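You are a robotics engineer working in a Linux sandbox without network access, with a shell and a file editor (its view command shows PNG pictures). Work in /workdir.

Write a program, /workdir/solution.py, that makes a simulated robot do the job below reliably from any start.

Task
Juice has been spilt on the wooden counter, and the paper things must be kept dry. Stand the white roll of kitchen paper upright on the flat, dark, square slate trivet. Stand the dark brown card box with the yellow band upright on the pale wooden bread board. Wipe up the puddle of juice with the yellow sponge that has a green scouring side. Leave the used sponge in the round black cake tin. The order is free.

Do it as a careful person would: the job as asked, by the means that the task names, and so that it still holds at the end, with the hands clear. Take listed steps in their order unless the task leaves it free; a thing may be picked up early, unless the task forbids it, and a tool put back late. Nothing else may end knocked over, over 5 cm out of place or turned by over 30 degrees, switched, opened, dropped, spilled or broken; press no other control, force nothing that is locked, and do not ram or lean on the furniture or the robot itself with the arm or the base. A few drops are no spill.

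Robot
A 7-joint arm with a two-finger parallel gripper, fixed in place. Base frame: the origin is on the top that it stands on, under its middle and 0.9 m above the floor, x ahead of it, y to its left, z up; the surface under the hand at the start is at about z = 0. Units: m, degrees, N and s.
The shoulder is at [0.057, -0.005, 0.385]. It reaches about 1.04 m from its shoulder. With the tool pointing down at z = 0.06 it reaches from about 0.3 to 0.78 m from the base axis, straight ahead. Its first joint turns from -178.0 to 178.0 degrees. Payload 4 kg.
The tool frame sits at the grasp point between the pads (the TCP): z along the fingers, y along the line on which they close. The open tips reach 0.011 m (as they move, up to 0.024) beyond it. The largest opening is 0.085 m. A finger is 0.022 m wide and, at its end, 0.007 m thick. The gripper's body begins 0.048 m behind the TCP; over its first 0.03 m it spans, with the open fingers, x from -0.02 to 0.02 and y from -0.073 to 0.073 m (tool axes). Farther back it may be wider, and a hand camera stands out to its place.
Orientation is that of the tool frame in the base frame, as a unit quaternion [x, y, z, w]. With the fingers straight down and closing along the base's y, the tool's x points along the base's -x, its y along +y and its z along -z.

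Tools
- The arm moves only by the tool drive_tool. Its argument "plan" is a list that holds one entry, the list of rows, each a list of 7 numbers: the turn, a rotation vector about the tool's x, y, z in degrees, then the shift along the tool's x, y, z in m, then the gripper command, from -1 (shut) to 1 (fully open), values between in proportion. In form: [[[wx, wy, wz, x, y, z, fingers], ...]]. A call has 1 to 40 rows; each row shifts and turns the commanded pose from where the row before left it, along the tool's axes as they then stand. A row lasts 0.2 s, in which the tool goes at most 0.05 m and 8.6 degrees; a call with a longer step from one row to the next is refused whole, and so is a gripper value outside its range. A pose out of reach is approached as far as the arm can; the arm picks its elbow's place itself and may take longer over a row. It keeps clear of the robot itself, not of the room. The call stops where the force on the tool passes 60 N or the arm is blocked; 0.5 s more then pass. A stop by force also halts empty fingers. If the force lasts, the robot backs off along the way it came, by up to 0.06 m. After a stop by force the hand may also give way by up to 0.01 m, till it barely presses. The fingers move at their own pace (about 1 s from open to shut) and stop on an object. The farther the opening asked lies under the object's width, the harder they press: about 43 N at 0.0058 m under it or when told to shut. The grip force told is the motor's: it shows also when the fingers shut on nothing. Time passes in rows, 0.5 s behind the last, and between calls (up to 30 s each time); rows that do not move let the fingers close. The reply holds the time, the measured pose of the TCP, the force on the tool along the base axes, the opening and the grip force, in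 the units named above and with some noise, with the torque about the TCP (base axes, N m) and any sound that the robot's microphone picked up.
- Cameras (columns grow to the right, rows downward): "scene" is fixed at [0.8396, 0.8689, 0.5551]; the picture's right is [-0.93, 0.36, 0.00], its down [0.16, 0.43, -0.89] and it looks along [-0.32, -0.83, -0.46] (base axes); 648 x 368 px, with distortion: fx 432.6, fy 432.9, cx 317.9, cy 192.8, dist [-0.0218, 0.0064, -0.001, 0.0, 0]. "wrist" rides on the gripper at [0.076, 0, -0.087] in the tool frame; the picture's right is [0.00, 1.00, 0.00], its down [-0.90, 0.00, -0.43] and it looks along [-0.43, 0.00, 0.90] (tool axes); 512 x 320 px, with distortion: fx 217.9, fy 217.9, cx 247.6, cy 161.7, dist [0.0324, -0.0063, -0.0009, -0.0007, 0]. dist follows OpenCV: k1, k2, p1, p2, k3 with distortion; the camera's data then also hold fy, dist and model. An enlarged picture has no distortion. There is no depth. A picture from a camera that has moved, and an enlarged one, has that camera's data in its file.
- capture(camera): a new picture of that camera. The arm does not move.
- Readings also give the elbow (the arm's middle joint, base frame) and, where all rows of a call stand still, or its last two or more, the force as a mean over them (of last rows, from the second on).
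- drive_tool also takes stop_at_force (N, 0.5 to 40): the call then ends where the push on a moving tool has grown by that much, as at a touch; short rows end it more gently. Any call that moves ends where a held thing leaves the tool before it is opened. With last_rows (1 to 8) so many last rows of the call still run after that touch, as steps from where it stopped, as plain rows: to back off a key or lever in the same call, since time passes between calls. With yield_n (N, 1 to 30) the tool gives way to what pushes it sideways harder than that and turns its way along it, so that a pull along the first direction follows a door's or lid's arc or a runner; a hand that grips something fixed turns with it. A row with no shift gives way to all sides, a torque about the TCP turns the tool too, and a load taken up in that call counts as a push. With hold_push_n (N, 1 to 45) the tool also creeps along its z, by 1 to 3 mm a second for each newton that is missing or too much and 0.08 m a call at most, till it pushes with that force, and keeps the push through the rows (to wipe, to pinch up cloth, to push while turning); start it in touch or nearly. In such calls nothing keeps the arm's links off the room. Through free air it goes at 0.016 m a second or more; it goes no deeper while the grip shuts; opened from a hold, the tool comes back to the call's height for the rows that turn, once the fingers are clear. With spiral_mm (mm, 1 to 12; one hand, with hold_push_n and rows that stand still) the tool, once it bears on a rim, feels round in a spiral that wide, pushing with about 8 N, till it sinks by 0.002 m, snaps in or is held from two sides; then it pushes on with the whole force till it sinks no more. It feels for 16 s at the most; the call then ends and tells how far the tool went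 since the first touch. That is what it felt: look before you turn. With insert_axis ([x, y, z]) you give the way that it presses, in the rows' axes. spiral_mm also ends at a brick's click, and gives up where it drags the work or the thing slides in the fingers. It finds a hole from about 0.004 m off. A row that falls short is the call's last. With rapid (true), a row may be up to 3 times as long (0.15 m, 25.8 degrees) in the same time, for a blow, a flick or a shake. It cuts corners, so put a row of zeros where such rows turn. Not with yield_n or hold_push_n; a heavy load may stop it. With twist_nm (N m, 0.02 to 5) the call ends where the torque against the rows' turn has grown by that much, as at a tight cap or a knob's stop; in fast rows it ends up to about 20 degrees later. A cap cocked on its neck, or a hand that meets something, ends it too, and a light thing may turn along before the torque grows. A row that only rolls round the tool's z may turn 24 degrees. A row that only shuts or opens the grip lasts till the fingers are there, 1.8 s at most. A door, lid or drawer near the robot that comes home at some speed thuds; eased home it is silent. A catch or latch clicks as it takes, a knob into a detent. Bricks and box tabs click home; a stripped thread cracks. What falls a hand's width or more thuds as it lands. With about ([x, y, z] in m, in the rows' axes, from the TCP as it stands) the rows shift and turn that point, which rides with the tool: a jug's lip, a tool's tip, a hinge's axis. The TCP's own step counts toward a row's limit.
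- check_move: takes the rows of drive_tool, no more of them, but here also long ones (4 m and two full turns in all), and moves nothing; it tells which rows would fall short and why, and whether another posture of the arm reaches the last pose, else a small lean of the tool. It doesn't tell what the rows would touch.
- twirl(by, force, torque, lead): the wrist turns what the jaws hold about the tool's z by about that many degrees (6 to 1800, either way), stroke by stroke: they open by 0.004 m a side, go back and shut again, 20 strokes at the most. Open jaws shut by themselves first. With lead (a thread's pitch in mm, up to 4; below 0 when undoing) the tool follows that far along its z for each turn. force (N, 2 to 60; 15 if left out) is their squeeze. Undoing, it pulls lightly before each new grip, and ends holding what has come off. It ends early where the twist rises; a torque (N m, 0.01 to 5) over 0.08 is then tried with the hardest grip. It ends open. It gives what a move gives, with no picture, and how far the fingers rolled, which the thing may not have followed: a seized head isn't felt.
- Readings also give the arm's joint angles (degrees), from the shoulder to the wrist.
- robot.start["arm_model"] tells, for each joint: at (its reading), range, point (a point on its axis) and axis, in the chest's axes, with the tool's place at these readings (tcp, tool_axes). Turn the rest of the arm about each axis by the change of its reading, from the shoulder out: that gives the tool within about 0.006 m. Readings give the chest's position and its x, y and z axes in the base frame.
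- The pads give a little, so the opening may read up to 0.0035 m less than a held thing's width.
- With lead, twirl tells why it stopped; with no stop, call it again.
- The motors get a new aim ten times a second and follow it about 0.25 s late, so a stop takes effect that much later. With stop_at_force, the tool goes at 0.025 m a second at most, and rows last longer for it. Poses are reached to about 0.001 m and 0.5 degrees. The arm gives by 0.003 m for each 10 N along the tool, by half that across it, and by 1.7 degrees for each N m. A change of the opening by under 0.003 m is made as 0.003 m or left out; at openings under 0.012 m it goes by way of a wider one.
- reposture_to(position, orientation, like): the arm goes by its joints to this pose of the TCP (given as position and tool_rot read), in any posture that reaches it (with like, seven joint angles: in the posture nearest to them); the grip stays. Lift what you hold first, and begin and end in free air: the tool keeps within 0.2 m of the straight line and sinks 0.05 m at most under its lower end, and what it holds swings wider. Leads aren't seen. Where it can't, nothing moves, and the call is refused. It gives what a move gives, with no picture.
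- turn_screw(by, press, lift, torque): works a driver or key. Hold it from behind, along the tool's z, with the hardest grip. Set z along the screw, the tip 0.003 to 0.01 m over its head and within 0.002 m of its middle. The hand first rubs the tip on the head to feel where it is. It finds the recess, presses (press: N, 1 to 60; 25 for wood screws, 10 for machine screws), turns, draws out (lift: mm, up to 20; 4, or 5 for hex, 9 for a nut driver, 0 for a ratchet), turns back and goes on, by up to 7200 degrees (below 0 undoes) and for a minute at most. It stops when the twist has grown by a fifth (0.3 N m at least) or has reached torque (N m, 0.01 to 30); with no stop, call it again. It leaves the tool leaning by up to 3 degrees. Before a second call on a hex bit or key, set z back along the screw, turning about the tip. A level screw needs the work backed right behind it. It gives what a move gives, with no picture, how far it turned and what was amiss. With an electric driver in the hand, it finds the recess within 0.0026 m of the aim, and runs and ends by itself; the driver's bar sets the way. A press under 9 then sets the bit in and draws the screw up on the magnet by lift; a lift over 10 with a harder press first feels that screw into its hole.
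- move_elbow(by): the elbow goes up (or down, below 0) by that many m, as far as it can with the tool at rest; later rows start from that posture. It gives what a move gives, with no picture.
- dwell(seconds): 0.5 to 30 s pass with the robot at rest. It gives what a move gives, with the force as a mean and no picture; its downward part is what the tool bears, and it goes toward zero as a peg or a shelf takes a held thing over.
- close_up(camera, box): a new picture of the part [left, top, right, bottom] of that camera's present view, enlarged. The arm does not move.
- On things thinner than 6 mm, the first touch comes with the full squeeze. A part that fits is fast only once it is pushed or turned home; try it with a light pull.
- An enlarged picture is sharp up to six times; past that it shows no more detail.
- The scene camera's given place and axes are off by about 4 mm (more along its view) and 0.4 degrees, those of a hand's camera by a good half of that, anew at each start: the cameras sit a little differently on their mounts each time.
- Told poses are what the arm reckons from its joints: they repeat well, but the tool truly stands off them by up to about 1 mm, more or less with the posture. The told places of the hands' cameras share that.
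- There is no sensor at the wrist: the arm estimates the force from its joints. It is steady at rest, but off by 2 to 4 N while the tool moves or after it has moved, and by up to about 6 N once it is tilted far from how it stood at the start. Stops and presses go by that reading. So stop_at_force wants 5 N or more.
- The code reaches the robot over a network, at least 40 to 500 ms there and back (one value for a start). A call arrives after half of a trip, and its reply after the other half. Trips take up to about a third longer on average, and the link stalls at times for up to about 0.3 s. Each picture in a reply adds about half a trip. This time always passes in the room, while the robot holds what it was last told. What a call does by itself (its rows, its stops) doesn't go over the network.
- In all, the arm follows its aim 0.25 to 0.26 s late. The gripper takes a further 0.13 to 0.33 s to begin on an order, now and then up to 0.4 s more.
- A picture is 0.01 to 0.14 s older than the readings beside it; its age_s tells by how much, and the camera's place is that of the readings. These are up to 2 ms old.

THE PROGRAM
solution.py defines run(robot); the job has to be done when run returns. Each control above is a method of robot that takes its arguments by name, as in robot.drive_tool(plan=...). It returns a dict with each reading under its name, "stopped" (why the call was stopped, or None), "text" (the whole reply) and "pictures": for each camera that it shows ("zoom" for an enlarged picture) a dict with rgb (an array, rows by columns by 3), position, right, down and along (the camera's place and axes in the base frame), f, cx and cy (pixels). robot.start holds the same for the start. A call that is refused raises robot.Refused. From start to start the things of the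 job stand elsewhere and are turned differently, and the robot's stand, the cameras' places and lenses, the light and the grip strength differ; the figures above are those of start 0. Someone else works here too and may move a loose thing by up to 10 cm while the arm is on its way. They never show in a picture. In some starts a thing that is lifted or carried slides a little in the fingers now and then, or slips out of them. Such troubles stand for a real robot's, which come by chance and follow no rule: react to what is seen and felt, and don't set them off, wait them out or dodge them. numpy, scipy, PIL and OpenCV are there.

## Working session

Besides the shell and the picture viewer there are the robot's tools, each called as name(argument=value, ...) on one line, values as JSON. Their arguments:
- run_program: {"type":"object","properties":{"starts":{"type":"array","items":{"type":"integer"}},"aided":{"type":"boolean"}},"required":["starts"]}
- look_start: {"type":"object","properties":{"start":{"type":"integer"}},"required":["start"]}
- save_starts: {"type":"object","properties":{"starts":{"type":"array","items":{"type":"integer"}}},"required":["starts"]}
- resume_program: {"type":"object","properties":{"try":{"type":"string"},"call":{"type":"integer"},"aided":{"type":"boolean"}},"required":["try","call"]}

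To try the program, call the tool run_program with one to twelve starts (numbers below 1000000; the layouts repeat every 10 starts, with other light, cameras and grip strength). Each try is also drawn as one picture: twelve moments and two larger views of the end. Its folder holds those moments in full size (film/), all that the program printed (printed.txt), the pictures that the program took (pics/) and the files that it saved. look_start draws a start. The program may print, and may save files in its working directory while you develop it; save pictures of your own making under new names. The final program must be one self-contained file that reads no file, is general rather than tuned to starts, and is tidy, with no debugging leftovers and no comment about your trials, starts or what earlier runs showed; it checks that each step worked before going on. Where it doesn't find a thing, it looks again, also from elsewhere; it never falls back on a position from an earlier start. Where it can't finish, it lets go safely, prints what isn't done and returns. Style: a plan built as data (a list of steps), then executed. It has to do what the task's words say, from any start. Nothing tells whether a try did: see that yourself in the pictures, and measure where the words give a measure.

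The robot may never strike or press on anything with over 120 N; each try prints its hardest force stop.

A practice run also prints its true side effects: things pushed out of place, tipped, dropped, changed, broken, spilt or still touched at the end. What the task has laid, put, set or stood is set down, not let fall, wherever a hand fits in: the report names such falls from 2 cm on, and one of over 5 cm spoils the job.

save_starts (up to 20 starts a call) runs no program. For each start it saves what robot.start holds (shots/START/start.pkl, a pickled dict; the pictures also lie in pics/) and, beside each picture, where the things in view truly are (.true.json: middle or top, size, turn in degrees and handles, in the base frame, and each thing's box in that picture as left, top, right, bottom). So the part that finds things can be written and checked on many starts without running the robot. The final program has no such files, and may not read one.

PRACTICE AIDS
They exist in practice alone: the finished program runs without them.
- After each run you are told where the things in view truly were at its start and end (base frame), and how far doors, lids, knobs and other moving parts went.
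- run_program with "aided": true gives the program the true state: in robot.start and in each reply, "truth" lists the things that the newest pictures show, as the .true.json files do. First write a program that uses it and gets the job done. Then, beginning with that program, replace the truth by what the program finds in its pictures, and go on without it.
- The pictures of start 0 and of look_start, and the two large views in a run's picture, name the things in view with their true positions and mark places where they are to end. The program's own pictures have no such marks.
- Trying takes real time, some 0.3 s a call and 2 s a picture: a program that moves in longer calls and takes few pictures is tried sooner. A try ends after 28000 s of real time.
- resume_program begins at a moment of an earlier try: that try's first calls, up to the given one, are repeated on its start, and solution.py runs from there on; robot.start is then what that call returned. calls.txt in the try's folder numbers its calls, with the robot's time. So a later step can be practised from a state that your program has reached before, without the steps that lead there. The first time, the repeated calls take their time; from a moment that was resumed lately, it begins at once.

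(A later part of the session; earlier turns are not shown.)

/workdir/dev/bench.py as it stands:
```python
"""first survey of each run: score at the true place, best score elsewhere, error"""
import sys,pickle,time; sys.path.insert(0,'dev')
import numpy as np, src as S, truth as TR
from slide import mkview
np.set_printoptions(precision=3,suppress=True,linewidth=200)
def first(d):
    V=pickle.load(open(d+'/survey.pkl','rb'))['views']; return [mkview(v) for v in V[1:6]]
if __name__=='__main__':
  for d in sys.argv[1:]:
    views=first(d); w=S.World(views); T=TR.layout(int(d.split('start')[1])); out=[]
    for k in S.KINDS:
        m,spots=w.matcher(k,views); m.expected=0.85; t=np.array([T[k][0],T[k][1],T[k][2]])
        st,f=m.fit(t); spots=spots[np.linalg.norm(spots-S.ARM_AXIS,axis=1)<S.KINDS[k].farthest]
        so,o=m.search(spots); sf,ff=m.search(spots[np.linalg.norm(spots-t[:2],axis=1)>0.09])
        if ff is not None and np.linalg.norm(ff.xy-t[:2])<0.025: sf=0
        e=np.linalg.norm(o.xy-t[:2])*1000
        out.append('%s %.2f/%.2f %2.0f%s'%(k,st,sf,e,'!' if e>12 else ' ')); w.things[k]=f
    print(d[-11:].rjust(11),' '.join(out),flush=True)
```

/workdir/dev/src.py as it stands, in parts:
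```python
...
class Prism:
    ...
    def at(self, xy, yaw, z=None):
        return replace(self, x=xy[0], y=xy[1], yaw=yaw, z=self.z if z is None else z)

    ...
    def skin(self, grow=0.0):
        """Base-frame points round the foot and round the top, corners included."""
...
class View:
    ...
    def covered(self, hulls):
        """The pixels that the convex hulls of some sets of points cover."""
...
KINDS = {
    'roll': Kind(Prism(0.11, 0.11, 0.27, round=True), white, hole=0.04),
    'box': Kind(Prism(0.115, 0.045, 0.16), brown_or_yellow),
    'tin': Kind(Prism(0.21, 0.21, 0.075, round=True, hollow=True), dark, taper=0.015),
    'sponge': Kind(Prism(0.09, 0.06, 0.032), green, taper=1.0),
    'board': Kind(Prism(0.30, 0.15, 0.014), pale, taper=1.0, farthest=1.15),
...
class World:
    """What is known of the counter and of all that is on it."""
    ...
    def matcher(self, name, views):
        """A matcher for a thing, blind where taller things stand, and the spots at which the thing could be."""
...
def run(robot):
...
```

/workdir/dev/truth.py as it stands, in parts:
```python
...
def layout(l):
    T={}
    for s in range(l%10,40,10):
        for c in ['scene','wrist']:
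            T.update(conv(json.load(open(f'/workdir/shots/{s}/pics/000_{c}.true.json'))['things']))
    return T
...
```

```bash
cd /workdir && cat > dev/lay.py <<'E'
"""tint layers of the first survey with the true outline: lay.py name run [run...]"""
import sys,pickle; sys.path.insert(0,'dev')
import numpy as np, cv2, src as S, truth as TR
from bench import first
name=sys.argv[1]; rows=[]
for d in sys.argv[2:]:
    views=first(d); w=S.World(views); T=TR.layout(int(d.split('start')[1]))
    w.things={k:S.KINDS[k].shape.at(T[k][:2],T[k][2]) for k in S.KINDS}
    m,_=w.matcher(name,views); a=[];b=[]
    for v,l in m.layers:
        im=np.dstack([np.nan_to_num(l,nan=0)*255]*3).astype(np.uint8); im[np.isnan(l)]=(90,0,0)
        c=cv2.findContours(v.covered([w.things[name].skin()]).astype(np.uint8),0,1)[0]; cv2.drawContours(im,c,-1,(0,0,255),1)
        b.append(cv2.resize(im,(384,240))); a.append(cv2.resize(v.camera['rgb'][:,:,::-1],(384,240)))
    rows+=[np.hstack(a),np.hstack(b)]
cv2.imwrite('dev/a.png',np.vstack(rows))
E
python dev/lay.py box runs/015_start40 runs/015_start45
```

```text
(no output)
```

View /workdir/dev/a.png

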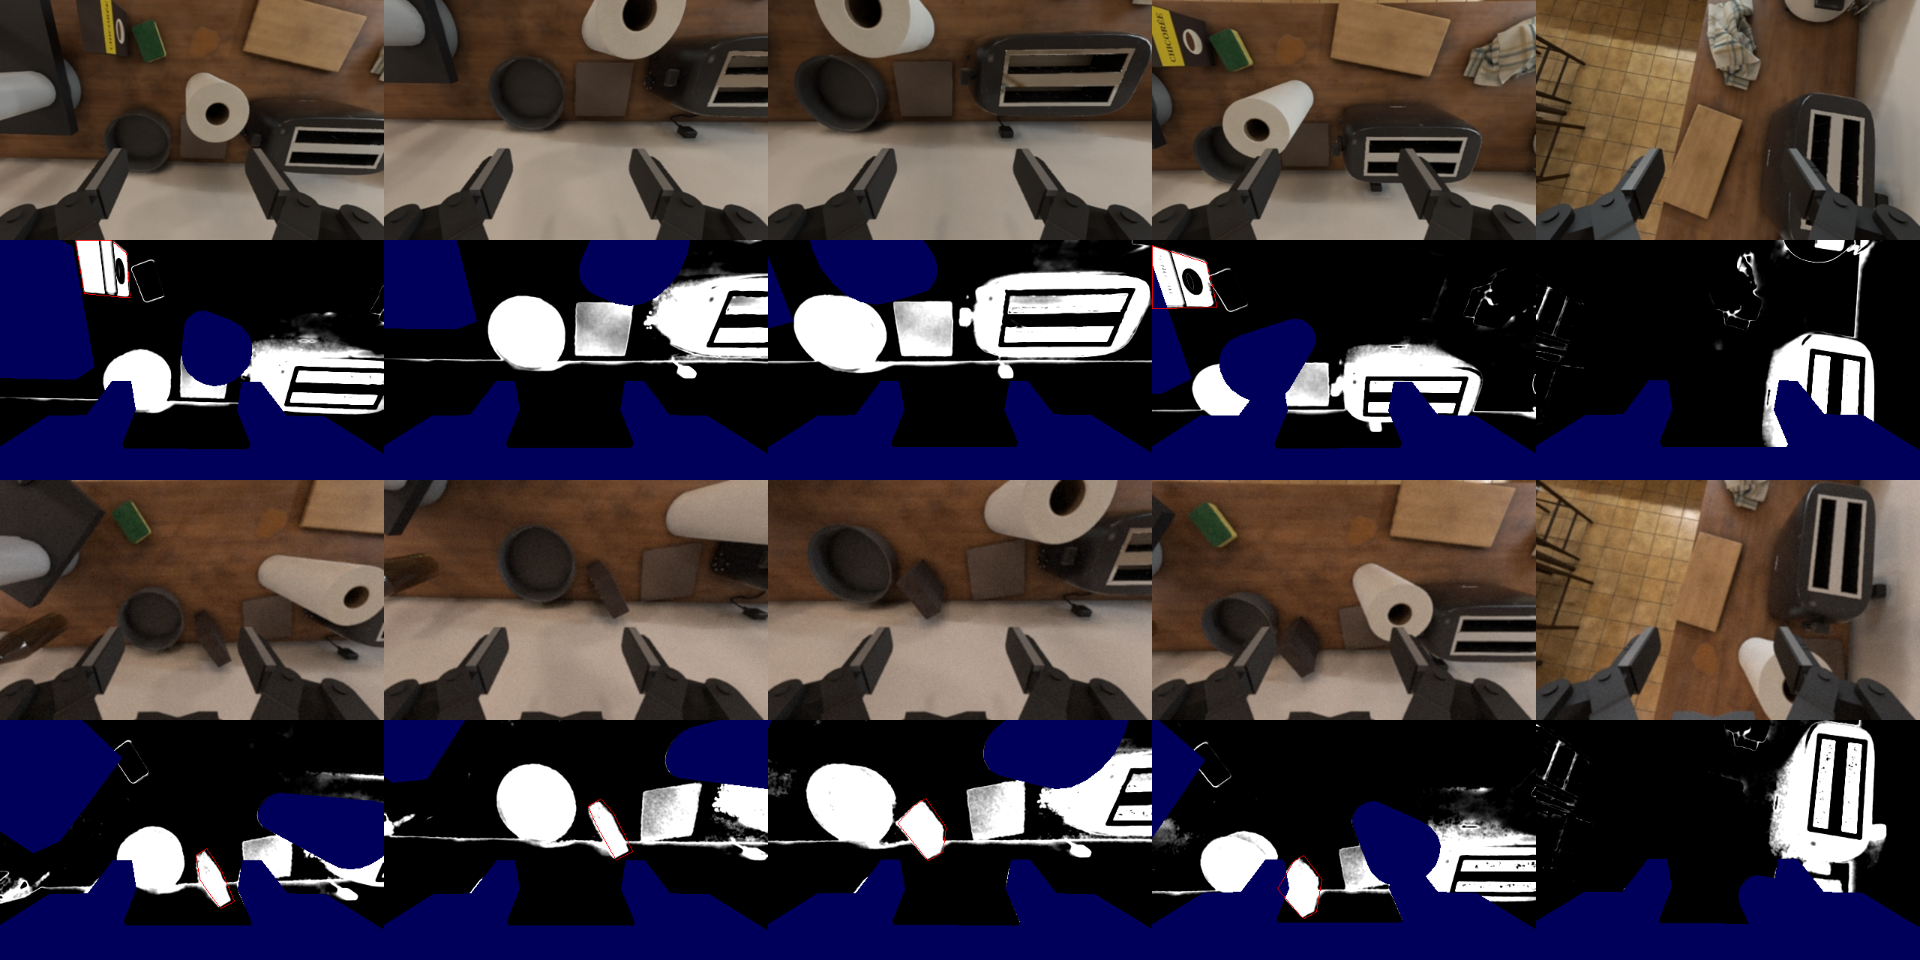

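```bash
cd /workdir; wc -l dev/src.py; sed -n 1,420p dev/src.py
```

```text
1248 dev/src.py
"""Stand the paper things in dry places, wipe up the juice and leave the sponge in the cake tin.

Units are metres and degrees. A pose of the tool is (x, y, z, yaw, tilt): at tilt 0 the fingers
point down, the hand camera is on the side that yaw points to and the fingers close across it;
a positive tilt swings the fingertips toward that side.
"""
from dataclasses import dataclass, replace
from functools import lru_cache
from itertools import compress, product
from typing import Callable, NamedTuple

import cv2
import numpy as np
from scipy import ndimage
from scipy.spatial import cKDTree
from scipy.spatial.transform import Rotation


class Trouble(Exception):
    """Something did not go as planned."""


class NoWay(Trouble):
    """No clear and reachable way was found; nothing has moved."""


# ---------------------------------------------------------------- geometry

def heading(yaw):
    return np.stack([np.cos(np.radians(yaw)), np.sin(np.radians(yaw))], axis=-1)


def bearing(vectors):
    return np.degrees(np.arctan2(vectors[..., 1], vectors[..., 0]))


def turned(vectors, yaw):
    cos, sin = np.cos(np.radians(yaw)), np.sin(np.radians(yaw))
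    x, y = vectors[..., 0], vectors[..., 1]
    return np.stack([cos * x - sin * y, sin * x + cos * y], axis=-1)


def at_height(points, z):
    return np.concatenate([points, np.broadcast_to(z, points.shape[:-1])[..., None]], axis=-1)


def nearest_angle(angle, reference, period=360.0):
    return angle + period * np.round((reference - angle) / period)


def grid(*axes):
    return np.stack(np.meshgrid(*axes, indexing='ij'), axis=-1)


def attitude(poses):
    yaw, tilt = poses[..., 3], poses[..., 4]
    return Rotation.from_euler('ZYX', np.stack([yaw, -tilt, np.full_like(yaw, 180.0)], -1), degrees=True)


def carried(poses, points):
    """Base-frame places of tool-frame points at each of the poses."""
    return poses[:, None, :3] + points @ attitude(poses).as_matrix().transpose(0, 2, 1)


def raised(pose, by):
    return pose + [0, 0, by, 0, 0]


def backed_off(pose, by):
    return pose - np.r_[attitude(pose).apply([0, 0, by]), 0, 0]


def subdivide(waypoints, shift, turn):
    """Poses along the waypoints, at most the given shift and turn apart."""
    poses = [waypoints[0]]
    for a, b in zip(waypoints, waypoints[1:]):
        count = max(np.linalg.norm(b[:3] - a[:3]) / shift, np.linalg.norm(b[3:] - a[3:]) / turn)
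        poses.extend(np.linspace(a, b, int(np.ceil(count - 1e-6)) + 1)[1:])
    return np.array(poses)


def prism_distance(sideways, upward):
    """Signed distance to a prism, from the signed distances to its outline and to its span of heights."""
    outside = np.hypot(np.maximum(sideways, 0), np.maximum(upward, 0))
    return outside + np.minimum(np.maximum(sideways, upward), 0)


@dataclass(frozen=True)
class Prism:
    """An upright block, cylinder or tub; x, y, z is the middle of its foot and its length lies along yaw."""
    length: float
    width: float
    height: float
    round: bool = False
    hollow: bool = False
    x: float = 0.0
    y: float = 0.0
    z: float = 0.0
    yaw: float = 0.0

    @property
    def xy(self):
        return np.array([self.x, self.y])

    @property
    def top(self):
        return self.z + self.height

    @property
    def floor(self):
        """The height at which another thing stands on or in this one."""
        return self.z + 0.004 if self.hollow else self.top

    def at(self, xy, yaw, z=None):
        return replace(self, x=xy[0], y=xy[1], yaw=yaw, z=self.z if z is None else z)

    def shift_from(self, other):
        """How far its rim lies from that of the same prism in another place."""
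        turn = 0.0 if self.round else nearest_angle(self.yaw, other.yaw, 90 if self.length == self.width else 180) - other.yaw
        return np.linalg.norm(self.xy - other.xy) + abs(np.radians(turn)) * self.length / 2

    def outline(self, count):
        """Points round the outline and their outward normals, in the prism's own axes."""
        if self.round:
            normals = heading(np.arange(count) * 360.0 / count)
            return normals * self.length / 2, normals
        points, normals = [], []
        for side, (depth, span) in enumerate([(self.length, self.width), (self.width, self.length)] * 2):
            share = max(3, round(count / 2 * span / (self.length + self.width)))
            along = ((np.arange(share) + 0.5) / share - 0.5) * span
            points.append(turned(np.c_[np.full(share, depth / 2), along], 90 * side))
            normals.append(np.tile(heading(90 * side), (share, 1)))
        return np.vstack(points), np.vstack(normals)

    def skin(self, grow=0.0):
        """Base-frame points round the foot and round the top, corners included."""
        points, normals = self.outline(20)
        points = points + grow * normals
        if not self.round:
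            corners = grid([-1, 1], [-1, 1]).reshape(-1, 2) * [self.length / 2 + grow, self.width / 2 + grow]
            points = np.vstack([points, corners])
        points = self.xy + turned(points, self.yaw)
        return np.vstack([at_height(points, self.z), at_height(points, self.top)])

    def sideways(self, points):
        """Signed distance of points from the outline, seen from above."""
        local = turned(points[..., :2] - self.xy, -self.yaw)
        if self.round:
            return np.linalg.norm(local, axis=-1) - self.length / 2
        return prism_distance(np.abs(local[..., 0]) - self.length / 2, np.abs(local[..., 1]) - self.width / 2)

    def distance(self, points):
        sideways, z = self.sideways(points), points[..., 2]
        return prism_distance(np.abs(sideways) if self.hollow else sideways, np.maximum(self.z - z, z - self.top))


@dataclass(frozen=True)
class Counter:
    """The counter runs along a wall; normal points from the wall into the room."""
    normal: np.ndarray
    wall: float
    edge: float

    def from_wall(self, points):
        return points[..., :2] @ self.normal - self.wall

    def point(self, along, out):
        """The place that lies so far along the counter from the arm's axis and so far out from the wall."""
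        forward = turned(self.normal, -90 * np.sign(self.normal[1]))
        return ARM_AXIS + np.multiply.outer(along, forward) + np.multiply.outer(out - self.from_wall(ARM_AXIS), self.normal)

    def cells(self, size):
        along, out = np.moveaxis(grid(np.arange(-0.05, 1.3, size), np.arange(0, self.edge - self.wall, size)), -1, 0)
        return self.point(along, out)


# ---------------------------------------------------------------- the robot

ARM_AXIS = np.array([0.06, 0.0])
SHOULDER = np.array([0.06, 0.0, 0.385])
WRIST = np.array([[0.0, 0.0, -0.3095]])
WRIST_REACH = (0.262, 0.725)
UPPER_ARM, FOREARM = 0.4208, 0.3143
EASY_JOINTS = np.radians([[-110, 110], [2, 120], [-45, 45], [12, 142], [-65, 65], [-112, 112], [-160, 160]])
FULL_OPENING = 0.085
LINK_RADIUS = 0.055
STAND = (Prism(0.212, 0.348, 0.10, x=0.016, y=0.039),
         Prism(0.18, 0.18, 0.06, round=True, x=0.06),
         Prism(0.11, 0.11, 0.44, round=True, x=0.06),
         Prism(0.07, 0.07, 1.2, round=True, x=-0.055, y=0.168))


def hand_balls(opening):
    """Balls (x, y, z, radius) in the tool frame that cover the fingers, the gripper and its cameras."""
    half = opening / 2
    side = np.array([[0, half + 0.003, 0.008, 0.012], [0, half + 0.004, -0.012, 0.012],
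                     [0, half + 0.012, -0.035, 0.018], [0, 0.6 * half + 0.025, -0.062, 0.024],
                     [0.06, 0.02, -0.16, 0.03]])
    middle = [[0, 0, -0.085, 0.04], [0, 0, -0.12, 0.042], [0, 0, -0.16, 0.047], [0, 0, -0.21, 0.047],
              [0, 0, -0.26, 0.05], [0, 0, -0.31, 0.06], [0.076, 0, -0.097, 0.026], [0.05, 0, -0.12, 0.025]]
    return np.vstack([side, side * [1, -1, 1, 1], middle])


def finger_hulls(opening):
    """Tool-frame corners of convex pieces that cover what the hand camera sees of the gripper."""
    half = opening / 2
    tip = 0.027 - 0.17 * opening
    pad = grid([-0.013, 0.013], [half - 0.003, half + 0.01], [tip - 0.042, tip]).reshape(-1, 3)
    link = np.vstack([grid([-0.016, 0.016], [half - 0.003, half + 0.026], [tip - 0.036]).reshape(-1, 3),
                      grid([-0.022, 0.022], [0.01, 0.075], [-0.062]).reshape(-1, 3)])
    return [pad, link, pad * [1, -1, 1], link * [1, -1, 1], grid([-0.03, 0.03], [-0.04, 0.04], [-0.052]).reshape(-1, 3)]


def strain(poses):
    """How far each pose lies outside what the arm reaches with its upper arm leaning forward; 0 inside."""
    wrists = carried(poses, WRIST)[:, 0] - SHOULDER
    span = np.linalg.norm(wrists, axis=1)
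    from_elbow = np.hypot(np.hypot(wrists[:, 0], wrists[:, 1]) - 0.045, np.minimum(wrists[:, 2] - UPPER_ARM, 0))
    twist = np.abs(poses[:, 3] - bearing(wrists))
    return np.max([0 * span, WRIST_REACH[0] - span, span - WRIST_REACH[1], FOREARM - from_elbow, (twist - 158) / 500], axis=0)


class Arm:
    """Drives the robot and foresees what its joints will do."""

    def __init__(self, robot):
        self.robot, self.state = robot, robot.start
        model, chest, axes = self.state['arm_model'], np.array(self.state['chest position']), np.array(self.state['chest axes'])
        self.zero = np.radians(model['at'])
        self.points, self.axes = chest + np.array(model['point']) @ axes, np.array(model['axis']) @ axes
        self.tcp, self.tool_axes = chest + np.array(model['tcp']) @ axes, (np.array(model['tool_axes']) @ axes).T
        self.aim = FULL_OPENING
        self.yaw = 0.0

    @property
    def joints(self):
        return np.radians(self.state['joint angles'])

    @property
    def opening(self):
        return self.state['opening']

    @property
    def pose(self):
        yaw, pitch, _ = Rotation.from_quat(self.state['tool_rot']).as_euler('ZYX', degrees=True)
        return np.r_[self.state['position'], nearest_angle(yaw, self.yaw), -pitch]

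    def forward(self, joints):
        """Points on the joints, their axes, and the tool's place and axes."""
        rotation, shift, points, axes = np.eye(3), np.zeros(3), [], []
        turns = Rotation.from_rotvec(self.axes * (joints - self.zero)[:, None]).as_matrix()
        for turn, point, axis in zip(turns, self.points, self.axes):
            points.append(rotation @ point + shift)
            axes.append(rotation @ axis)
            shift, rotation = shift + rotation @ (point - turn @ point), rotation @ turn
        return np.array(points), np.array(axes), rotation @ self.tcp + shift, rotation @ self.tool_axes

    def inverse(self, joints, pose):
        """The joint angles for a pose, by damped least squares from the given ones, or None."""
        wanted = attitude(pose).as_matrix()
        for _ in range(40):
            points, axes, tcp, tool_axes = self.forward(joints)
            error = np.r_[pose[:3] - tcp, 0.3 * Rotation.from_matrix(wanted @ tool_axes.T).as_rotvec()]
            if np.abs(error).max() < 5e-4:
                return joints
            jacobian = np.vstack([np.cross(axes, tcp - points).T, 0.3 * axes.T])
            joints = joints + jacobian.T @ np.linalg.solve(jacobian @ jacobian.T + 4e-4 * np.eye(6), error)
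        return None

    def rehearse(self, joints, poses):
        """The last joint angles and points on the links as the tool follows the poses; None, None if that is not easy."""
        low, high = np.minimum(EASY_JOINTS[:, 0], joints - 0.05), np.maximum(EASY_JOINTS[:, 1], joints + 0.05)
        links = []
        for pose in poses:
            following = self.inverse(joints, pose)
            if following is None or np.any((following < low) | (following > high) | (np.abs(following - joints) > 0.3)):
                return None, None
            joints = following
            points = self.forward(joints)[0]
            links += [np.linspace(points[2], points[3], 4), np.linspace(points[3], points[5], 6)]
        return joints, np.vstack(links)

    def paced(self, poses, turn):
        """The poses, with more put between them where a joint would turn by more than so many degrees in a row."""
        joints, paced = self.joints, [poses[0]]
        for pose in poses[1:]:
            following = self.inverse(joints, pose)
            following = joints if following is None else following
            count = np.clip(np.ceil(np.degrees(np.abs(following - joints)[:6].max()) / turn), 1, 6)
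            paced.extend(np.linspace(paced[-1], pose, int(count) + 1)[1:])
            joints = following
        return np.array(paced)

    def drive(self, rows, **options):
        for first in range(0, len(rows), 40):
            self.state = self.robot.drive_tool(plan=[rows[first:first + 40]], **options)
            if self.state['stopped']:
                break
        return self.state['stopped']

    def move(self, waypoints, step=0.04, turn=8.0, **options):
        """Follows the waypoints; returns why the arm stopped on the way, or None."""
        poses = self.paced(subdivide([self.pose, *waypoints], step, turn), 0.75 * turn)
        frames = [Rotation.from_quat(self.state['tool_rot']), *attitude(poses[1:])]
        rows = [[*(old.inv() * new).as_rotvec(degrees=True).tolist(), *old.inv().apply(shift).tolist(), self.fingers()]
                for old, new, shift in zip(frames, frames[1:], np.diff(poses[:, :3], axis=0))]
        stopped = self.drive(rows, **options)
        self.yaw = bearing(self.pose[:2] - ARM_AXIS) + np.degrees(self.joints[6]) if stopped else poses[-1, 3]
        return stopped

    def go(self, waypoints, step=0.04, turn=8.0, **options):
        """Like move, but the arm has to arrive; a small miss is made good once the arm has come to rest."""
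        def miss():
            return np.linalg.norm(self.pose[:3] - waypoints[-1][:3])

        stopped = self.move(waypoints, step, turn, **options)
        if not stopped and 0.004 < miss() < 0.03:
            self.grip(self.aim)
            stopped = self.move(waypoints[-1:], 0.005, turn, **options)
        if stopped or miss() > 0.008:
            raise Trouble(f'the hand did not arrive: {stopped or "out of reach"}')

    def fingers(self):
        return 2 * self.aim / FULL_OPENING - 1

    def grip(self, opening):
        self.aim = opening
        self.drive([[0, 0, 0, 0, 0, 0, self.fingers()]] * 2)

    def upright(self, pose):
        """The joint angles for a pose with the elbow up and the arm in one upright plane, or None."""
        azimuth = bearing(pose[:2] - ARM_AXIS)
        return self.inverse(np.radians([azimuth, 15, 0, 85, 0, 80, pose[3] - azimuth]), pose)

    def straighten(self, pose):
        """Goes to a pose in free air in the upright posture."""
        like = self.upright(pose)
        if like is None:
            raise NoWay('no upright posture reaches that pose')
        self.state = self.robot.reposture_to(position=pose[:3].tolist(), orientation=attitude(pose).as_quat().tolist(),
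                                             like=np.degrees(like).tolist())
        self.yaw = pose[3]
        if self.state['stopped']:
            raise Trouble(f'the arm did not take up its posture: {self.state["stopped"]}')

    def photograph(self):
        return self.robot.capture(camera='wrist')['pictures']['wrist']


# ---------------------------------------------------------------- seeing

def ramp(values, zero, one):
    return np.clip((values - zero) / (one - zero), 0, 1)


class View:
    """A picture as log brightness, redness and yellowness, with NaN where the hand hides the scene."""

    def __init__(self, picture, hulls=()):
        self.camera = picture
        logs = np.log(cv2.GaussianBlur(picture['rgb'].astype(np.float32), (0, 0), 0.9) + 4)
        self.colour = np.dstack([logs.mean(-1), logs[..., 0] - logs[..., 1], logs[..., 1] - logs[..., 2]])
        self.colour[self.covered(hulls)] = np.nan

    def project(self, points, clamp=False):
        """Pixels of base-frame points; far outside the view they are NaN, or with clamp only rough."""
        camera = self.camera
        offsets = points - camera['position']
        depth = np.maximum(offsets @ camera['along'], 1e-3)
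        x, y = offsets @ camera['right'] / depth, offsets @ camera['down'] / depth
        k1, k2, p1, p2, k3 = camera['dist']
        r2 = x * x + y * y
        r2 = np.where(r2 < 2.6, r2, 0.0 if clamp else np.nan)
        gain = 1 + r2 * (k1 + r2 * (k2 + r2 * k3))
        if not clamp:
            x, y = x + 2 * p1 * x * y + p2 * (r2 + 2 * x * x), y + p1 * (r2 + 2 * y * y) + 2 * p2 * x * y
        return np.stack([camera['f'] * gain * x + camera['cx'], camera['fy'] * gain * y + camera['cy']], axis=-1)

    def covered(self, hulls):
        """The pixels that the convex hulls of some sets of points cover."""
        mask = np.zeros(self.camera['rgb'].shape[:2], np.uint8)
        for points in hulls:
            points = points[(points - self.camera['position']) @ self.camera['along'] > 0.005]
            if len(points) > 2:
                cv2.fillConvexPoly(mask, cv2.convexHull(self.project(points, clamp=True).round().astype(np.int32)), 1)
        return mask > 0

    def sample(self, layer, points):
        pixels = np.nan_to_num(self.project(points), nan=-9.0)
        return ndimage.map_coordinates(layer, [pixels[..., 1], pixels[..., 0]], order=1, cval=np.nan)

    def colours_at(self, points):
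        return np.stack([self.sample(self.colour[..., channel], points) for channel in range(3)])

    def layer(self, tint, wood, hidden, margin=0.006):
        """How much each pixel has a tint, judged against the colour of the wood; NaN behind the hidden prisms."""
        layer = tint(*np.moveaxis(self.colour - wood, -1, 0))
        layer[self.covered([prism.skin(margin) for prism in hidden])] = np.nan
        return layer


def greyish(light, red, yellow):
    return ramp(red + yellow, -0.12, -0.32)


def dark(light, red, yellow):
    return greyish(light, red, yellow) * ramp(light, 0.5, 0.2) * ramp(red, -0.6, -0.45)


def brown_or_yellow(light, red, yellow):
    return np.maximum(greyish(light, red, yellow) * ramp(light, 0.3, -0.05) * ramp(red, -0.6, -0.45), ramp(yellow, 0.4, 0.7))


def white(light, red, yellow):
    return ramp(red + yellow, -0.25, -0.45) * ramp(light, 0.1, 0.6)


def pale(light, red, yellow):
    return ramp(light, 0.25, 0.55) * ramp(red, -0.03, -0.09)
```

```bash
cd /workdir; sed -n 420,860p dev/src.py
```

```text
def green(light, red, yellow):
    return ramp(red, -0.4, -0.7)


def wooden(light, red, yellow):
    return ramp(red + yellow, -0.35, -0.15) * ramp(red, -0.3, -0.15)


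def orange(light, red, yellow):
    return np.where((red > -0.1) & (yellow > -0.2) & (np.abs(light) < 0.7), red + yellow + 0.25 * light, np.nan)


def is_wood(light, red, yellow):
    return (red + yellow > 0.55) & (light > 3.3) & (red > 0.72 * yellow)


def find_counter(views):
    """Fits the two parallel lines that part the pale wall, the wood and the tiled floor."""
    step = 0.01
    points = grid(np.arange(-0.2, 1.2, step), np.arange(-1.1, 1.1, step)).reshape(-1, 2)
    points = points[np.linalg.norm(points, axis=1) < 1.15]
    wood, wall, floor = np.zeros((3, len(points)))
    for view in views:
        light, red, yellow = view.colours_at(at_height(points, 0.0))
        wood += is_wood(light, red, yellow)
        wall += (red + yellow < 0.45) & (light > 4.2)
        floor += (red + yellow > 0.55) & (light > 3.3) & (red > 0) & (red < 0.62 * yellow)
    lines = np.arange(-1.2, 1.2, step)
    fits = []
    for normal in heading(np.arange(0, 360, 1.0)):
        strips = np.searchsorted(lines, points @ normal)
        behind = np.cumsum(np.bincount(strips, wall - 3 * wood - 3 * floor, len(lines)))
        ahead = -np.cumsum(np.bincount(strips, floor - wood, len(lines))) + (floor - wood).sum()
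        back = np.argmax(np.where((lines > -0.7) & (lines < -0.15), behind, -np.inf))
        front = np.argmax(np.where((lines > 0.1) & (lines < 0.7), ahead, -np.inf))
        fits.append((behind[back] + ahead[front], Counter(normal, lines[back], lines[front])))
    return max(fits, key=lambda fit: fit[0])[1]


class Kind(NamedTuple):
    """What a thing looks like."""
    shape: Prism
    tint: Callable
    taper: float = 0.0      # how far its foot lies inside its top; a large one where only the top has the tint
    hole: float = 0.0       # the width of a round hole in its top
    farthest: float = 0.85  # how far from the arm's axis it is looked for


KINDS = {
    'roll': Kind(Prism(0.11, 0.11, 0.27, round=True), white, hole=0.04),
    'box': Kind(Prism(0.115, 0.045, 0.16), brown_or_yellow),
    'tin': Kind(Prism(0.21, 0.21, 0.075, round=True, hollow=True), dark, taper=0.015),
    'sponge': Kind(Prism(0.09, 0.06, 0.032), green, taper=1.0),
    'board': Kind(Prism(0.30, 0.15, 0.014), pale, taper=1.0, farthest=1.15),
    'trivet': Kind(Prism(0.17, 0.17, 0.008), dark, taper=1.0),
}
SUPPORTS = ('tin', 'board', 'trivet')


class Matcher:
    """Finds a thing by how well its silhouette parts its tint from the surroundings in some views."""

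    def __init__(self, kind, views, wood, hidden, foot_at):
        self.kind, self.foot_at = kind, foot_at
        self.layers = [(view, view.layer(kind.tint, wood, hidden)) for view in views]
        self.expected = 1.0

    def contrasts(self, places, foot, gaps, count):
        """For each place (x, y, yaw) and each point of the silhouette: the mean contrast across it, and whether it is in view."""
        shape = self.kind.shape
        points, normals = shape.outline(count)
        tapers = np.full(len(points), self.kind.taper)
        if self.kind.hole:
            points, normals = np.vstack([points, normals * self.kind.hole / 2]), np.vstack([normals, -normals])
            tapers = np.r_[tapers, np.ones(count)]
        points, normals = places[:, None, :2] + turned(points, places[:, 2:]), turned(normals, places[:, 2:])
        total, seen = 0.0, 0
        for view, layer in self.layers:
            eye = view.camera['position']
            outward = ((points - eye[:2]) * normals).sum(-1)
            by_top = outward * (eye[2] - foot) > (outward - tapers) * (eye[2] - foot - shape.height)
            edge, z = points - (tapers * ~by_top)[..., None] * normals, foot + shape.height * by_top
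            for gap in gaps:
                contrast = view.sample(layer, at_height(edge - gap * normals, z)) - view.sample(layer, at_height(edge + gap * normals, z))
                total, seen = total + np.nan_to_num(contrast), seen + np.isfinite(contrast)
        return total / np.maximum(seen, 1), seen > 0

    def share_in_view(self, thing):
        return self.contrasts(np.array([[*thing.xy, thing.yaw]]), thing.z, (0.008,), 32)[1].mean()

    def rate(self, places, foot, gaps, count):
        """The mean contrast; where less than the expected share of the silhouette is in view, the rest counts as none."""
        contrast, seen = self.contrasts(places, foot, gaps, count)
        return contrast.mean(-1) / np.maximum(seen.mean(-1), self.expected)

    def fit(self, place):
        """Climbs from a place to the nearest best one; returns its score and the thing standing there."""
        foot = self.foot_at(place[:2])
        moves = grid([0, -1, 1], [0, -1, 1], [0] if self.kind.shape.round else [0, -1, 1]).reshape(-1, 3)
        for size in (0.006, 0.003, 0.0015, 0.0007):
            for _ in range(8):
                places = place + moves * [size, size, np.degrees(2 * size / self.kind.shape.length)]
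                best = np.argmax(self.rate(places, foot, (0.002, 0.005, 0.009), 48))
                place = places[best]
                if best == 0:
                    break
        foot = self.foot_at(place[:2])
        return self.rate(place[None], foot, (0.008,), 32)[0], self.kind.shape.at(place[:2], place[2], foot)

    def search(self, spots):
        """The score of the best fit that starts from one of the spots, and that fit."""
        shape = self.kind.shape
        if not shape.round:
            middles = [view.sample(layer, at_height(spots, shape.height)) for view, layer in self.layers]
            spots = spots[~(np.array(middles) < 0.2).all(0)]
        yaws = [0.0] if shape.round else np.arange(0, 90 if shape.length == shape.width else 180, 10.0)
        places = np.vstack([at_height(spots, yaw) for yaw in yaws])
        scores = self.rate(places, 0.0, (0.012,), 20)
        fits = [(0.0, None)]
        while len(places) and len(fits) <= 3:
            seed = places[np.argmax(scores)]
            fits.append(self.fit(seed))
            apart = np.linalg.norm(places[:, :2] - seed[:2], axis=1) > 0.04
            places, scores = places[apart], scores[apart]
        return max(fits, key=lambda fit: fit[0])


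class World:
    """What is known of the counter and of all that is on it."""
    POOR_FIT, FAIR_FIT, GOOD_FIT = 0.3, 0.45, 0.6
    JUICE_CELL = 0.003
    CLUTTER_HEIGHT = 0.21
    CLUTTER_OVERHANG = 0.03

    def __init__(self, views):
        self.counter = find_counter(views)
        self.cells, self.fine_cells = self.counter.cells(0.01), self.counter.cells(self.JUICE_CELL)
        colours = np.hstack([view.colours_at(at_height(self.cells.reshape(-1, 2), 0.0)) for view in views])
        self.wood = np.median(colours[:, is_wood(*colours)], axis=1)
        self.things = {}
        self.clutter = cKDTree(np.zeros((0, 2)))
        self.spill = None
        self.wet = np.zeros(self.fine_cells.shape[:2], bool)

    @property
    def juice(self):
        return self.fine_cells[self.wet]

    def thing(self, name):
        if name not in self.things:
            raise Trouble(f'the {name} is not to be seen standing anywhere')
        return self.things[name]

    def foot_at(self, xy):
        """The height of what a thing at that place stands on."""
        return max([thing.floor for name, thing in self.things.items() if name in SUPPORTS and thing.sideways(xy) < 0], default=0.0)

    def matcher(self, name, views):
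        """A matcher for a thing, blind where taller things stand, and the spots at which the thing could be."""
        kind = KINDS[name]
        taller = [thing for thing in self.things.values() if thing.height > kind.shape.height and not thing.hollow]
        spots = self.cells.reshape(-1, 2)
        for thing in [] if name in SUPPORTS else taller:
            spots = spots[thing.sideways(spots) > 0.01]
        foot_at = (lambda xy: 0.0) if name in SUPPORTS else self.foot_at
        return Matcher(kind, views, self.wood, [*taller, STAND[0]], foot_at), spots

    def locate(self, name, views):
        """Looks for a thing near its last place, then all over the counter; forgets it if it is nowhere."""
        matcher, spots = self.matcher(name, views)
        areas = [(ARM_AXIS, KINDS[name].farthest, 0.85)]
        if name in self.things:
            share = matcher.share_in_view(self.things[name])
            if share < 0.25:
                return
            areas.insert(0, (self.things.pop(name).xy, 0.13, max(0.6, share)))
        for middle, radius, matcher.expected in areas:
            score, found = matcher.search(spots[np.linalg.norm(spots - middle, axis=-1) < radius])
            debug('locate', name, score, found, matcher.expected)
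            if score > self.FAIR_FIT:
                self.things[name] = found
                return

    def follow(self, name, view):
        """Keeps up with a thing from a single view; False if it has plainly gone."""
        (matcher, spots), last = self.matcher(name, [view]), self.things[name]
        share = matcher.expected = matcher.share_in_view(last)
        if share < 0.25:
            return True
        score, found = matcher.fit(np.r_[last.xy, last.yaw])
        debug('locate', name + '?', score, found, share)
        if score > self.GOOD_FIT and share > 0.5:
            self.things[name] = found
        if score < 0.8:
            matcher.expected = max(0.6, share)
            other_score, other = matcher.search(spots[np.linalg.norm(spots - last.xy, axis=-1) < 0.13])
            debug('locate', name + '??', other_score, other, share)
            if other_score > max(self.GOOD_FIT, score + 0.15):
                score, self.things[name] = other_score, other
        return score > self.POOR_FIT or share < 0.6

    def sag(self, name, thing, view):
        """How much lower than the given thing the one in the view seems to be, judged by its size."""
        matcher = Matcher(KINDS[name], [view], self.wood, [], self.foot_at)
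        nudges = grid(np.arange(-6, 7) * 0.002, np.arange(-3, 4) * 0.0015).reshape(-1, 2)
        places, sags = at_height(thing.xy + turned(nudges, thing.yaw), thing.yaw), np.arange(-0.006, 0.056, 0.002)
        scores = [matcher.contrasts(places, thing.z - sag, (0.001, 0.002), 48) for sag in sags]
        scores = [(contrast.sum(-1) / np.maximum(seen.sum(-1), 12)).max() for contrast, seen in scores]
        debug('sag', sags[np.argmax(scores)], (np.array(scores) * 100).round().astype(int))
        return sags[np.argmax(ndimage.gaussian_filter1d(scores, 1.0))]

    def overhead(self, views, tint, cells, margin):
        """A tint at points of the bare counter, one map for each view."""
        hidden = [*self.things.values(), *STAND[:2]]
        return np.array([view.sample(view.layer(tint, self.wood, hidden, margin), at_height(cells, 0.0)) for view in views])

    def map_clutter(self, views):
        """Whatever hides a broad patch of wood from every view and is not a known thing is an obstacle."""
        maps = self.overhead(views, wooden, self.cells, 0.006)
        patches = np.isfinite(maps).any(0) & ~(maps > 0.5).any(0)
        self.clutter = cKDTree(self.cells[ndimage.binary_opening(patches, np.ones((5, 5)))])

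    def map_juice(self, views):
        """Juice is more orange than the wood round it. Where no view shows the counter, the old map stands."""
        maps = self.overhead(views, orange, self.fine_cells, 0.012)
        for layer in maps:
            known = np.isfinite(layer)
            levels = np.where(known, layer, np.median(layer[known]) if known.any() else 0.0)
            layer -= (cv2.medianBlur(np.clip(levels * 200 + 128, 0, 255).astype(np.uint8), 75) - 128.0) / 200
        seen = np.isfinite(maps).sum(0)
        excess = np.nansum(maps, 0) / np.maximum(seen, 1)
        wet = ndimage.binary_opening(excess > 0.13, np.ones((3, 3)))
        debug('juice', excess, wet)
        labels, count = ndimage.label(wet)
        if self.spill is None:
            sure = (seen > 1) & (np.linalg.norm(self.fine_cells - ARM_AXIS, axis=-1) < 0.85)
            weights = ndimage.sum(excess * sure, labels, range(1, count + 1)) * self.JUICE_CELL ** 2
            if count == 0 or weights.max() < 2e-4:
                return
            self.spill = labels == 1 + np.argmax(weights)
        wet &= np.isin(labels, labels[ndimage.binary_dilation(self.spill, iterations=2)])
        self.wet = np.where(seen > 0, wet, self.wet)

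    def distance(self, points, ignore=()):
        """How far points are from the wall, the robot's stand, the clutter and the things."""
        sideways = self.clutter.query(points[..., :2], distance_upper_bound=0.2)[0] - self.CLUTTER_OVERHANG
        prisms = [*STAND, *(thing for name, thing in self.things.items() if name not in ignore)]
        return np.min([self.counter.from_wall(points), prism_distance(sideways, points[..., 2] - self.CLUTTER_HEIGHT),
                       *(prism.distance(points) for prism in prisms)], axis=0)


# ---------------------------------------------------------------- planning

class Grip(NamedTuple):
    """Where the tool holds a thing: along its length, across it and up from its foot, and with what tilt."""
    along: float
    across: float
    up: float
    tilt: float = 0.0
    cost: float = 0.0

    def pose(self, thing):
        return np.r_[thing.xy + turned(np.array([self.along, self.across]), thing.yaw), thing.z + self.up, thing.yaw, self.tilt]


class Handling(NamedTuple):
    grips: list
    opening: float          # of the fingers as they come and go
    squeeze: float          # the opening that is asked for to hold it
    widths: tuple           # the least and the greatest opening that it shows when held
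    standoff: float         # the rise that frees the fingers
    sink: float = 0.0       # how far the fingers sink as they open, so that it cannot cling to one of them
    paper: bool = True
    deep: bool = False      # held so deep that it could slide onto the counter and still be in the fingers


HANDLING = {
    'roll': Handling([Grip(0, side * 0.037, 0.262) for side in (1, -1)], 0.055, 0.0, (0.022, 0.04), 0.045, sink=0.008),
    'box': Handling([Grip(0, 0, 0.133), Grip(-0.03, 0, 0.137, 20, 0.2)]
                    + [Grip(-0.036, 0, 0.137, tilt, tilt / 100) for tilt in (35, 48)], 0.075, 0.0, (0.036, 0.056), 0.065, deep=True),
    'sponge': Handling([Grip(along, 0, 0.029, tilt, abs(tilt) / 50 + abs(along) * 20)
                        for along, tilt in product((0, -0.012, 0.012), (0, -12, 12, -24, 24))],
                       0.082, 0.045, (0.035, 0.063), 0.04, paper=False),
}
CARRY_HEIGHT = 0.028
LOOK_HEIGHT = 0.035


class Load(NamedTuple):
    name: str
    grip: Grip

    @lru_cache(maxsize=64)
    def points(self, grow=0.0):
        """Tool-frame points on the held thing."""
        shape = KINDS[self.name].shape
        pose = self.grip.pose(shape)
        return attitude(pose).inv().apply(shape.skin(grow) - pose[:3])

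    def standing(self, pose, foot):
        """The held thing as it stands once the tool has let go of it at a pose."""
        xy = pose[:2] - turned(np.array([self.grip.along, self.grip.across]), pose[3])
        return KINDS[self.name].shape.at(xy, pose[3], foot)


class Option(NamedTuple):
    """Some work for the tool: the poses that it goes through once it has come to the first of them."""
    cost: float
    poses: np.ndarray
    grip: Grip = None


class Task(NamedTuple):
    """What is to be done with a load: its options, what they may touch, and a test of what is to follow."""
    options: Callable
    touching: tuple = ()
    leads_on: Callable = None


def reachable(options):
    """The options that the arm can reach, cheapest first."""
    options = list(options)
    if not options:
        return []
    firsts = np.cumsum([0] + [len(option.poses) for option in options[:-1]])
    within = np.logical_and.reduceat(strain(np.vstack([option.poses for option in options])) == 0, firsts)
    return sorted((option for option, good in zip(options, within) if good), key=lambda option: option.cost)


def needed(choice):
    if choice is None:
        raise NoWay('there is no clear way within reach')
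    return choice


class Planner:
    """Lists what the tool could do, and finds clear ways to it."""
    TIGHT, TRAVEL, ROOMY = 0.003, 0.018, 0.04
    PATIENCE = 36

    def __init__(self, arm, world):
        self.arm, self.world = arm, world
        self.dead_ends = 0

    def clearance(self, poses, opening, load=None, ignore=()):
        """At each pose, the least gap between the hand or its load and anything else.

        A load also has to stay over the counter, and paper off the juice.
        """
        balls = hand_balls(opening)
        if load is None:
            return (self.world.distance(carried(poses, balls[:, :3]), ignore) - balls[:, 3]).min(1)
        foot, _ = np.split(load.points(), 2)
        balls = np.vstack([balls, at_height(foot, 0.0)])
        points = carried(poses, balls[:, :3])
        gaps = (self.world.distance(points, (*ignore, load.name)) - balls[:, 3]).min(1)
        shadow = points[:, balls[:, 3] == 0, :2]
        gaps = np.minimum(gaps, self.world.counter.edge - shadow.mean(1) @ self.world.counter.normal)
        if HANDLING[load.name].paper:
            gaps = np.minimum(gaps, cKDTree(self.world.juice).query(shadow)[0].min(1) - 0.005)
        return gaps

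    def ways(self, start, goal, load):
        """Waypoints that might lead from start to goal, the best first: a load stays low, an empty hand goes over things."""
        shift = goal[:2] - start[:2]
        sideways = turned(shift / max(np.linalg.norm(shift), 1e-6), 90)
        lowest, ways = min(start[2], goal[2]), []
        heights = [lowest + rise for rise in (0, 0.02, 0.04, 0.07, 0.11, 0.16, 0.22, 0.3) if rise == 0 or lowest + rise < 0.46]
        for z, bulge, share, square in product(heights, (0, -0.05, 0.05, -0.1, 0.1, -0.17, 0.17, -0.25, 0.25), (0.5, 0, 1), (True, False)):
            first, last = (raised(end, max(0.0, z - end[2])) for end in (start, goal))
            via = np.r_[(first[:3] + last[:3]) / 2 + [*(bulge * sideways), 0], start[3:] + share * (goal[3:] - start[3:])]
            cost = abs(bulge) + 0.04 * abs(share - 0.5) + 0.15 * (not square) + (8 * z if load else abs(z - 0.33))
            ways.append((cost, np.array([start, first, via, last, goal] if square else [start, via, goal])))
        distinct = {way[np.r_[True, np.diff(way, axis=0).any(1)]].tobytes(): (cost, way)
                    for cost, way in sorted(ways, key=lambda entry: -entry[0])}
        return [way for _, way in sorted(distinct.values(), key=lambda entry: entry[0])]

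    def route(self, start, joints, work, opening, load):
        """Waypoints from start to the first pose of the work, and the joint angles at the end of the work; or None."""
        ends = np.array([start, work[0]])
        end_gaps, start_strain = self.clearance(ends, opening, load) - 0.003, strain(ends)[0]
        ways, rehearsals = self.ways(*ends, load), 0
        middles = np.array([way[len(way) // 2] for way in ways])
        for way in compress(ways, self.clearance(middles, opening, load) >= min(self.TRAVEL, *end_gaps)):
            poses = subdivide(way, 0.02, 7)
            near = np.linalg.norm(poses[:, None, :2] - ends[:, :2], axis=-1) < 0.05
            if (strain(poses) > near[:, 0] * (start_strain + 0.003)).any():
                continue
            if (self.clearance(poses, opening, load) < np.where(near, end_gaps, np.inf).min(1, initial=self.TRAVEL)).any():
                continue
            last, links = self.arm.rehearse(joints, subdivide([*way, *work], 0.03, 8))
            if last is not None and self.world.distance(links).min() > LINK_RADIUS + 0.01:
                return way[1:], last
            rehearsals += 1
            if rehearsals == 25:
                break
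        return None

    def choose(self, options, opening, load=None, touching=(), start=None, leads_on=None):
        """The best of the options to which there is a way, and that way; or None.

        The work may touch the things named. The start is a pose with its joint angles. Where leads_on
        is given, it has to accept the option and the state in which that leaves the arm.
        """
        if start is None:
            self.dead_ends = 0
        rated = []
        for option in reachable(options)[:200]:
            gap = self.clearance(subdivide(option.poses, 0.02, 7), opening, load, touching).min()
            if gap > self.TIGHT:
                rated.append((option.cost + 15 * max(0.0, self.ROOMY - gap), option))
        for cost, option in sorted(rated, key=lambda entry: entry[0])[:4 if start else 8]:
            found = self.route(*(start or (self.arm.pose, self.arm.joints)), option.poses, opening, load)
            debug('choose', len(rated), cost, option.poses[-1], option.grip, None if found is None else found[0])
            if found and (leads_on is None or leads_on(option, (option.poses[-1], found[1]))):
                return option, found[0]
            self.dead_ends += found is None
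            if self.dead_ends > self.PATIENCE:
                break
        return None

    def choose_grasp(self, name, task, start=None):
        """The best grasp of a thing after which the task can be done with it, and the way there; or None."""
        handling = HANDLING[name]
        later = {grip[:4]: reachable(task.options(Load(name, grip))) for grip in handling.grips}
        grips = [grip._replace(cost=grip.cost + later[grip[:4]][0].cost) for grip in handling.grips if later[grip[:4]]]

        def leads_on(option, state):
            load = Load(name, option.grip)
            return self.choose(later[option.grip[:4]], handling.widths[1], load, task.touching, state, task.leads_on)

        return self.choose(self.grasps(name, grips), handling.opening, None, (name,), start, leads_on)

    def staging(self, name, task):
        """The task of standing a thing where it can be taken anew, with the grip that suits the given task best."""
        suited = [(grip.cost + option.cost, grip) for grip in HANDLING[name].grips
                  for option in reachable(task.options(Load(name, grip)))[:1]]
        if not suited:
            raise NoWay(f'the place for the {name} is out of reach')
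```

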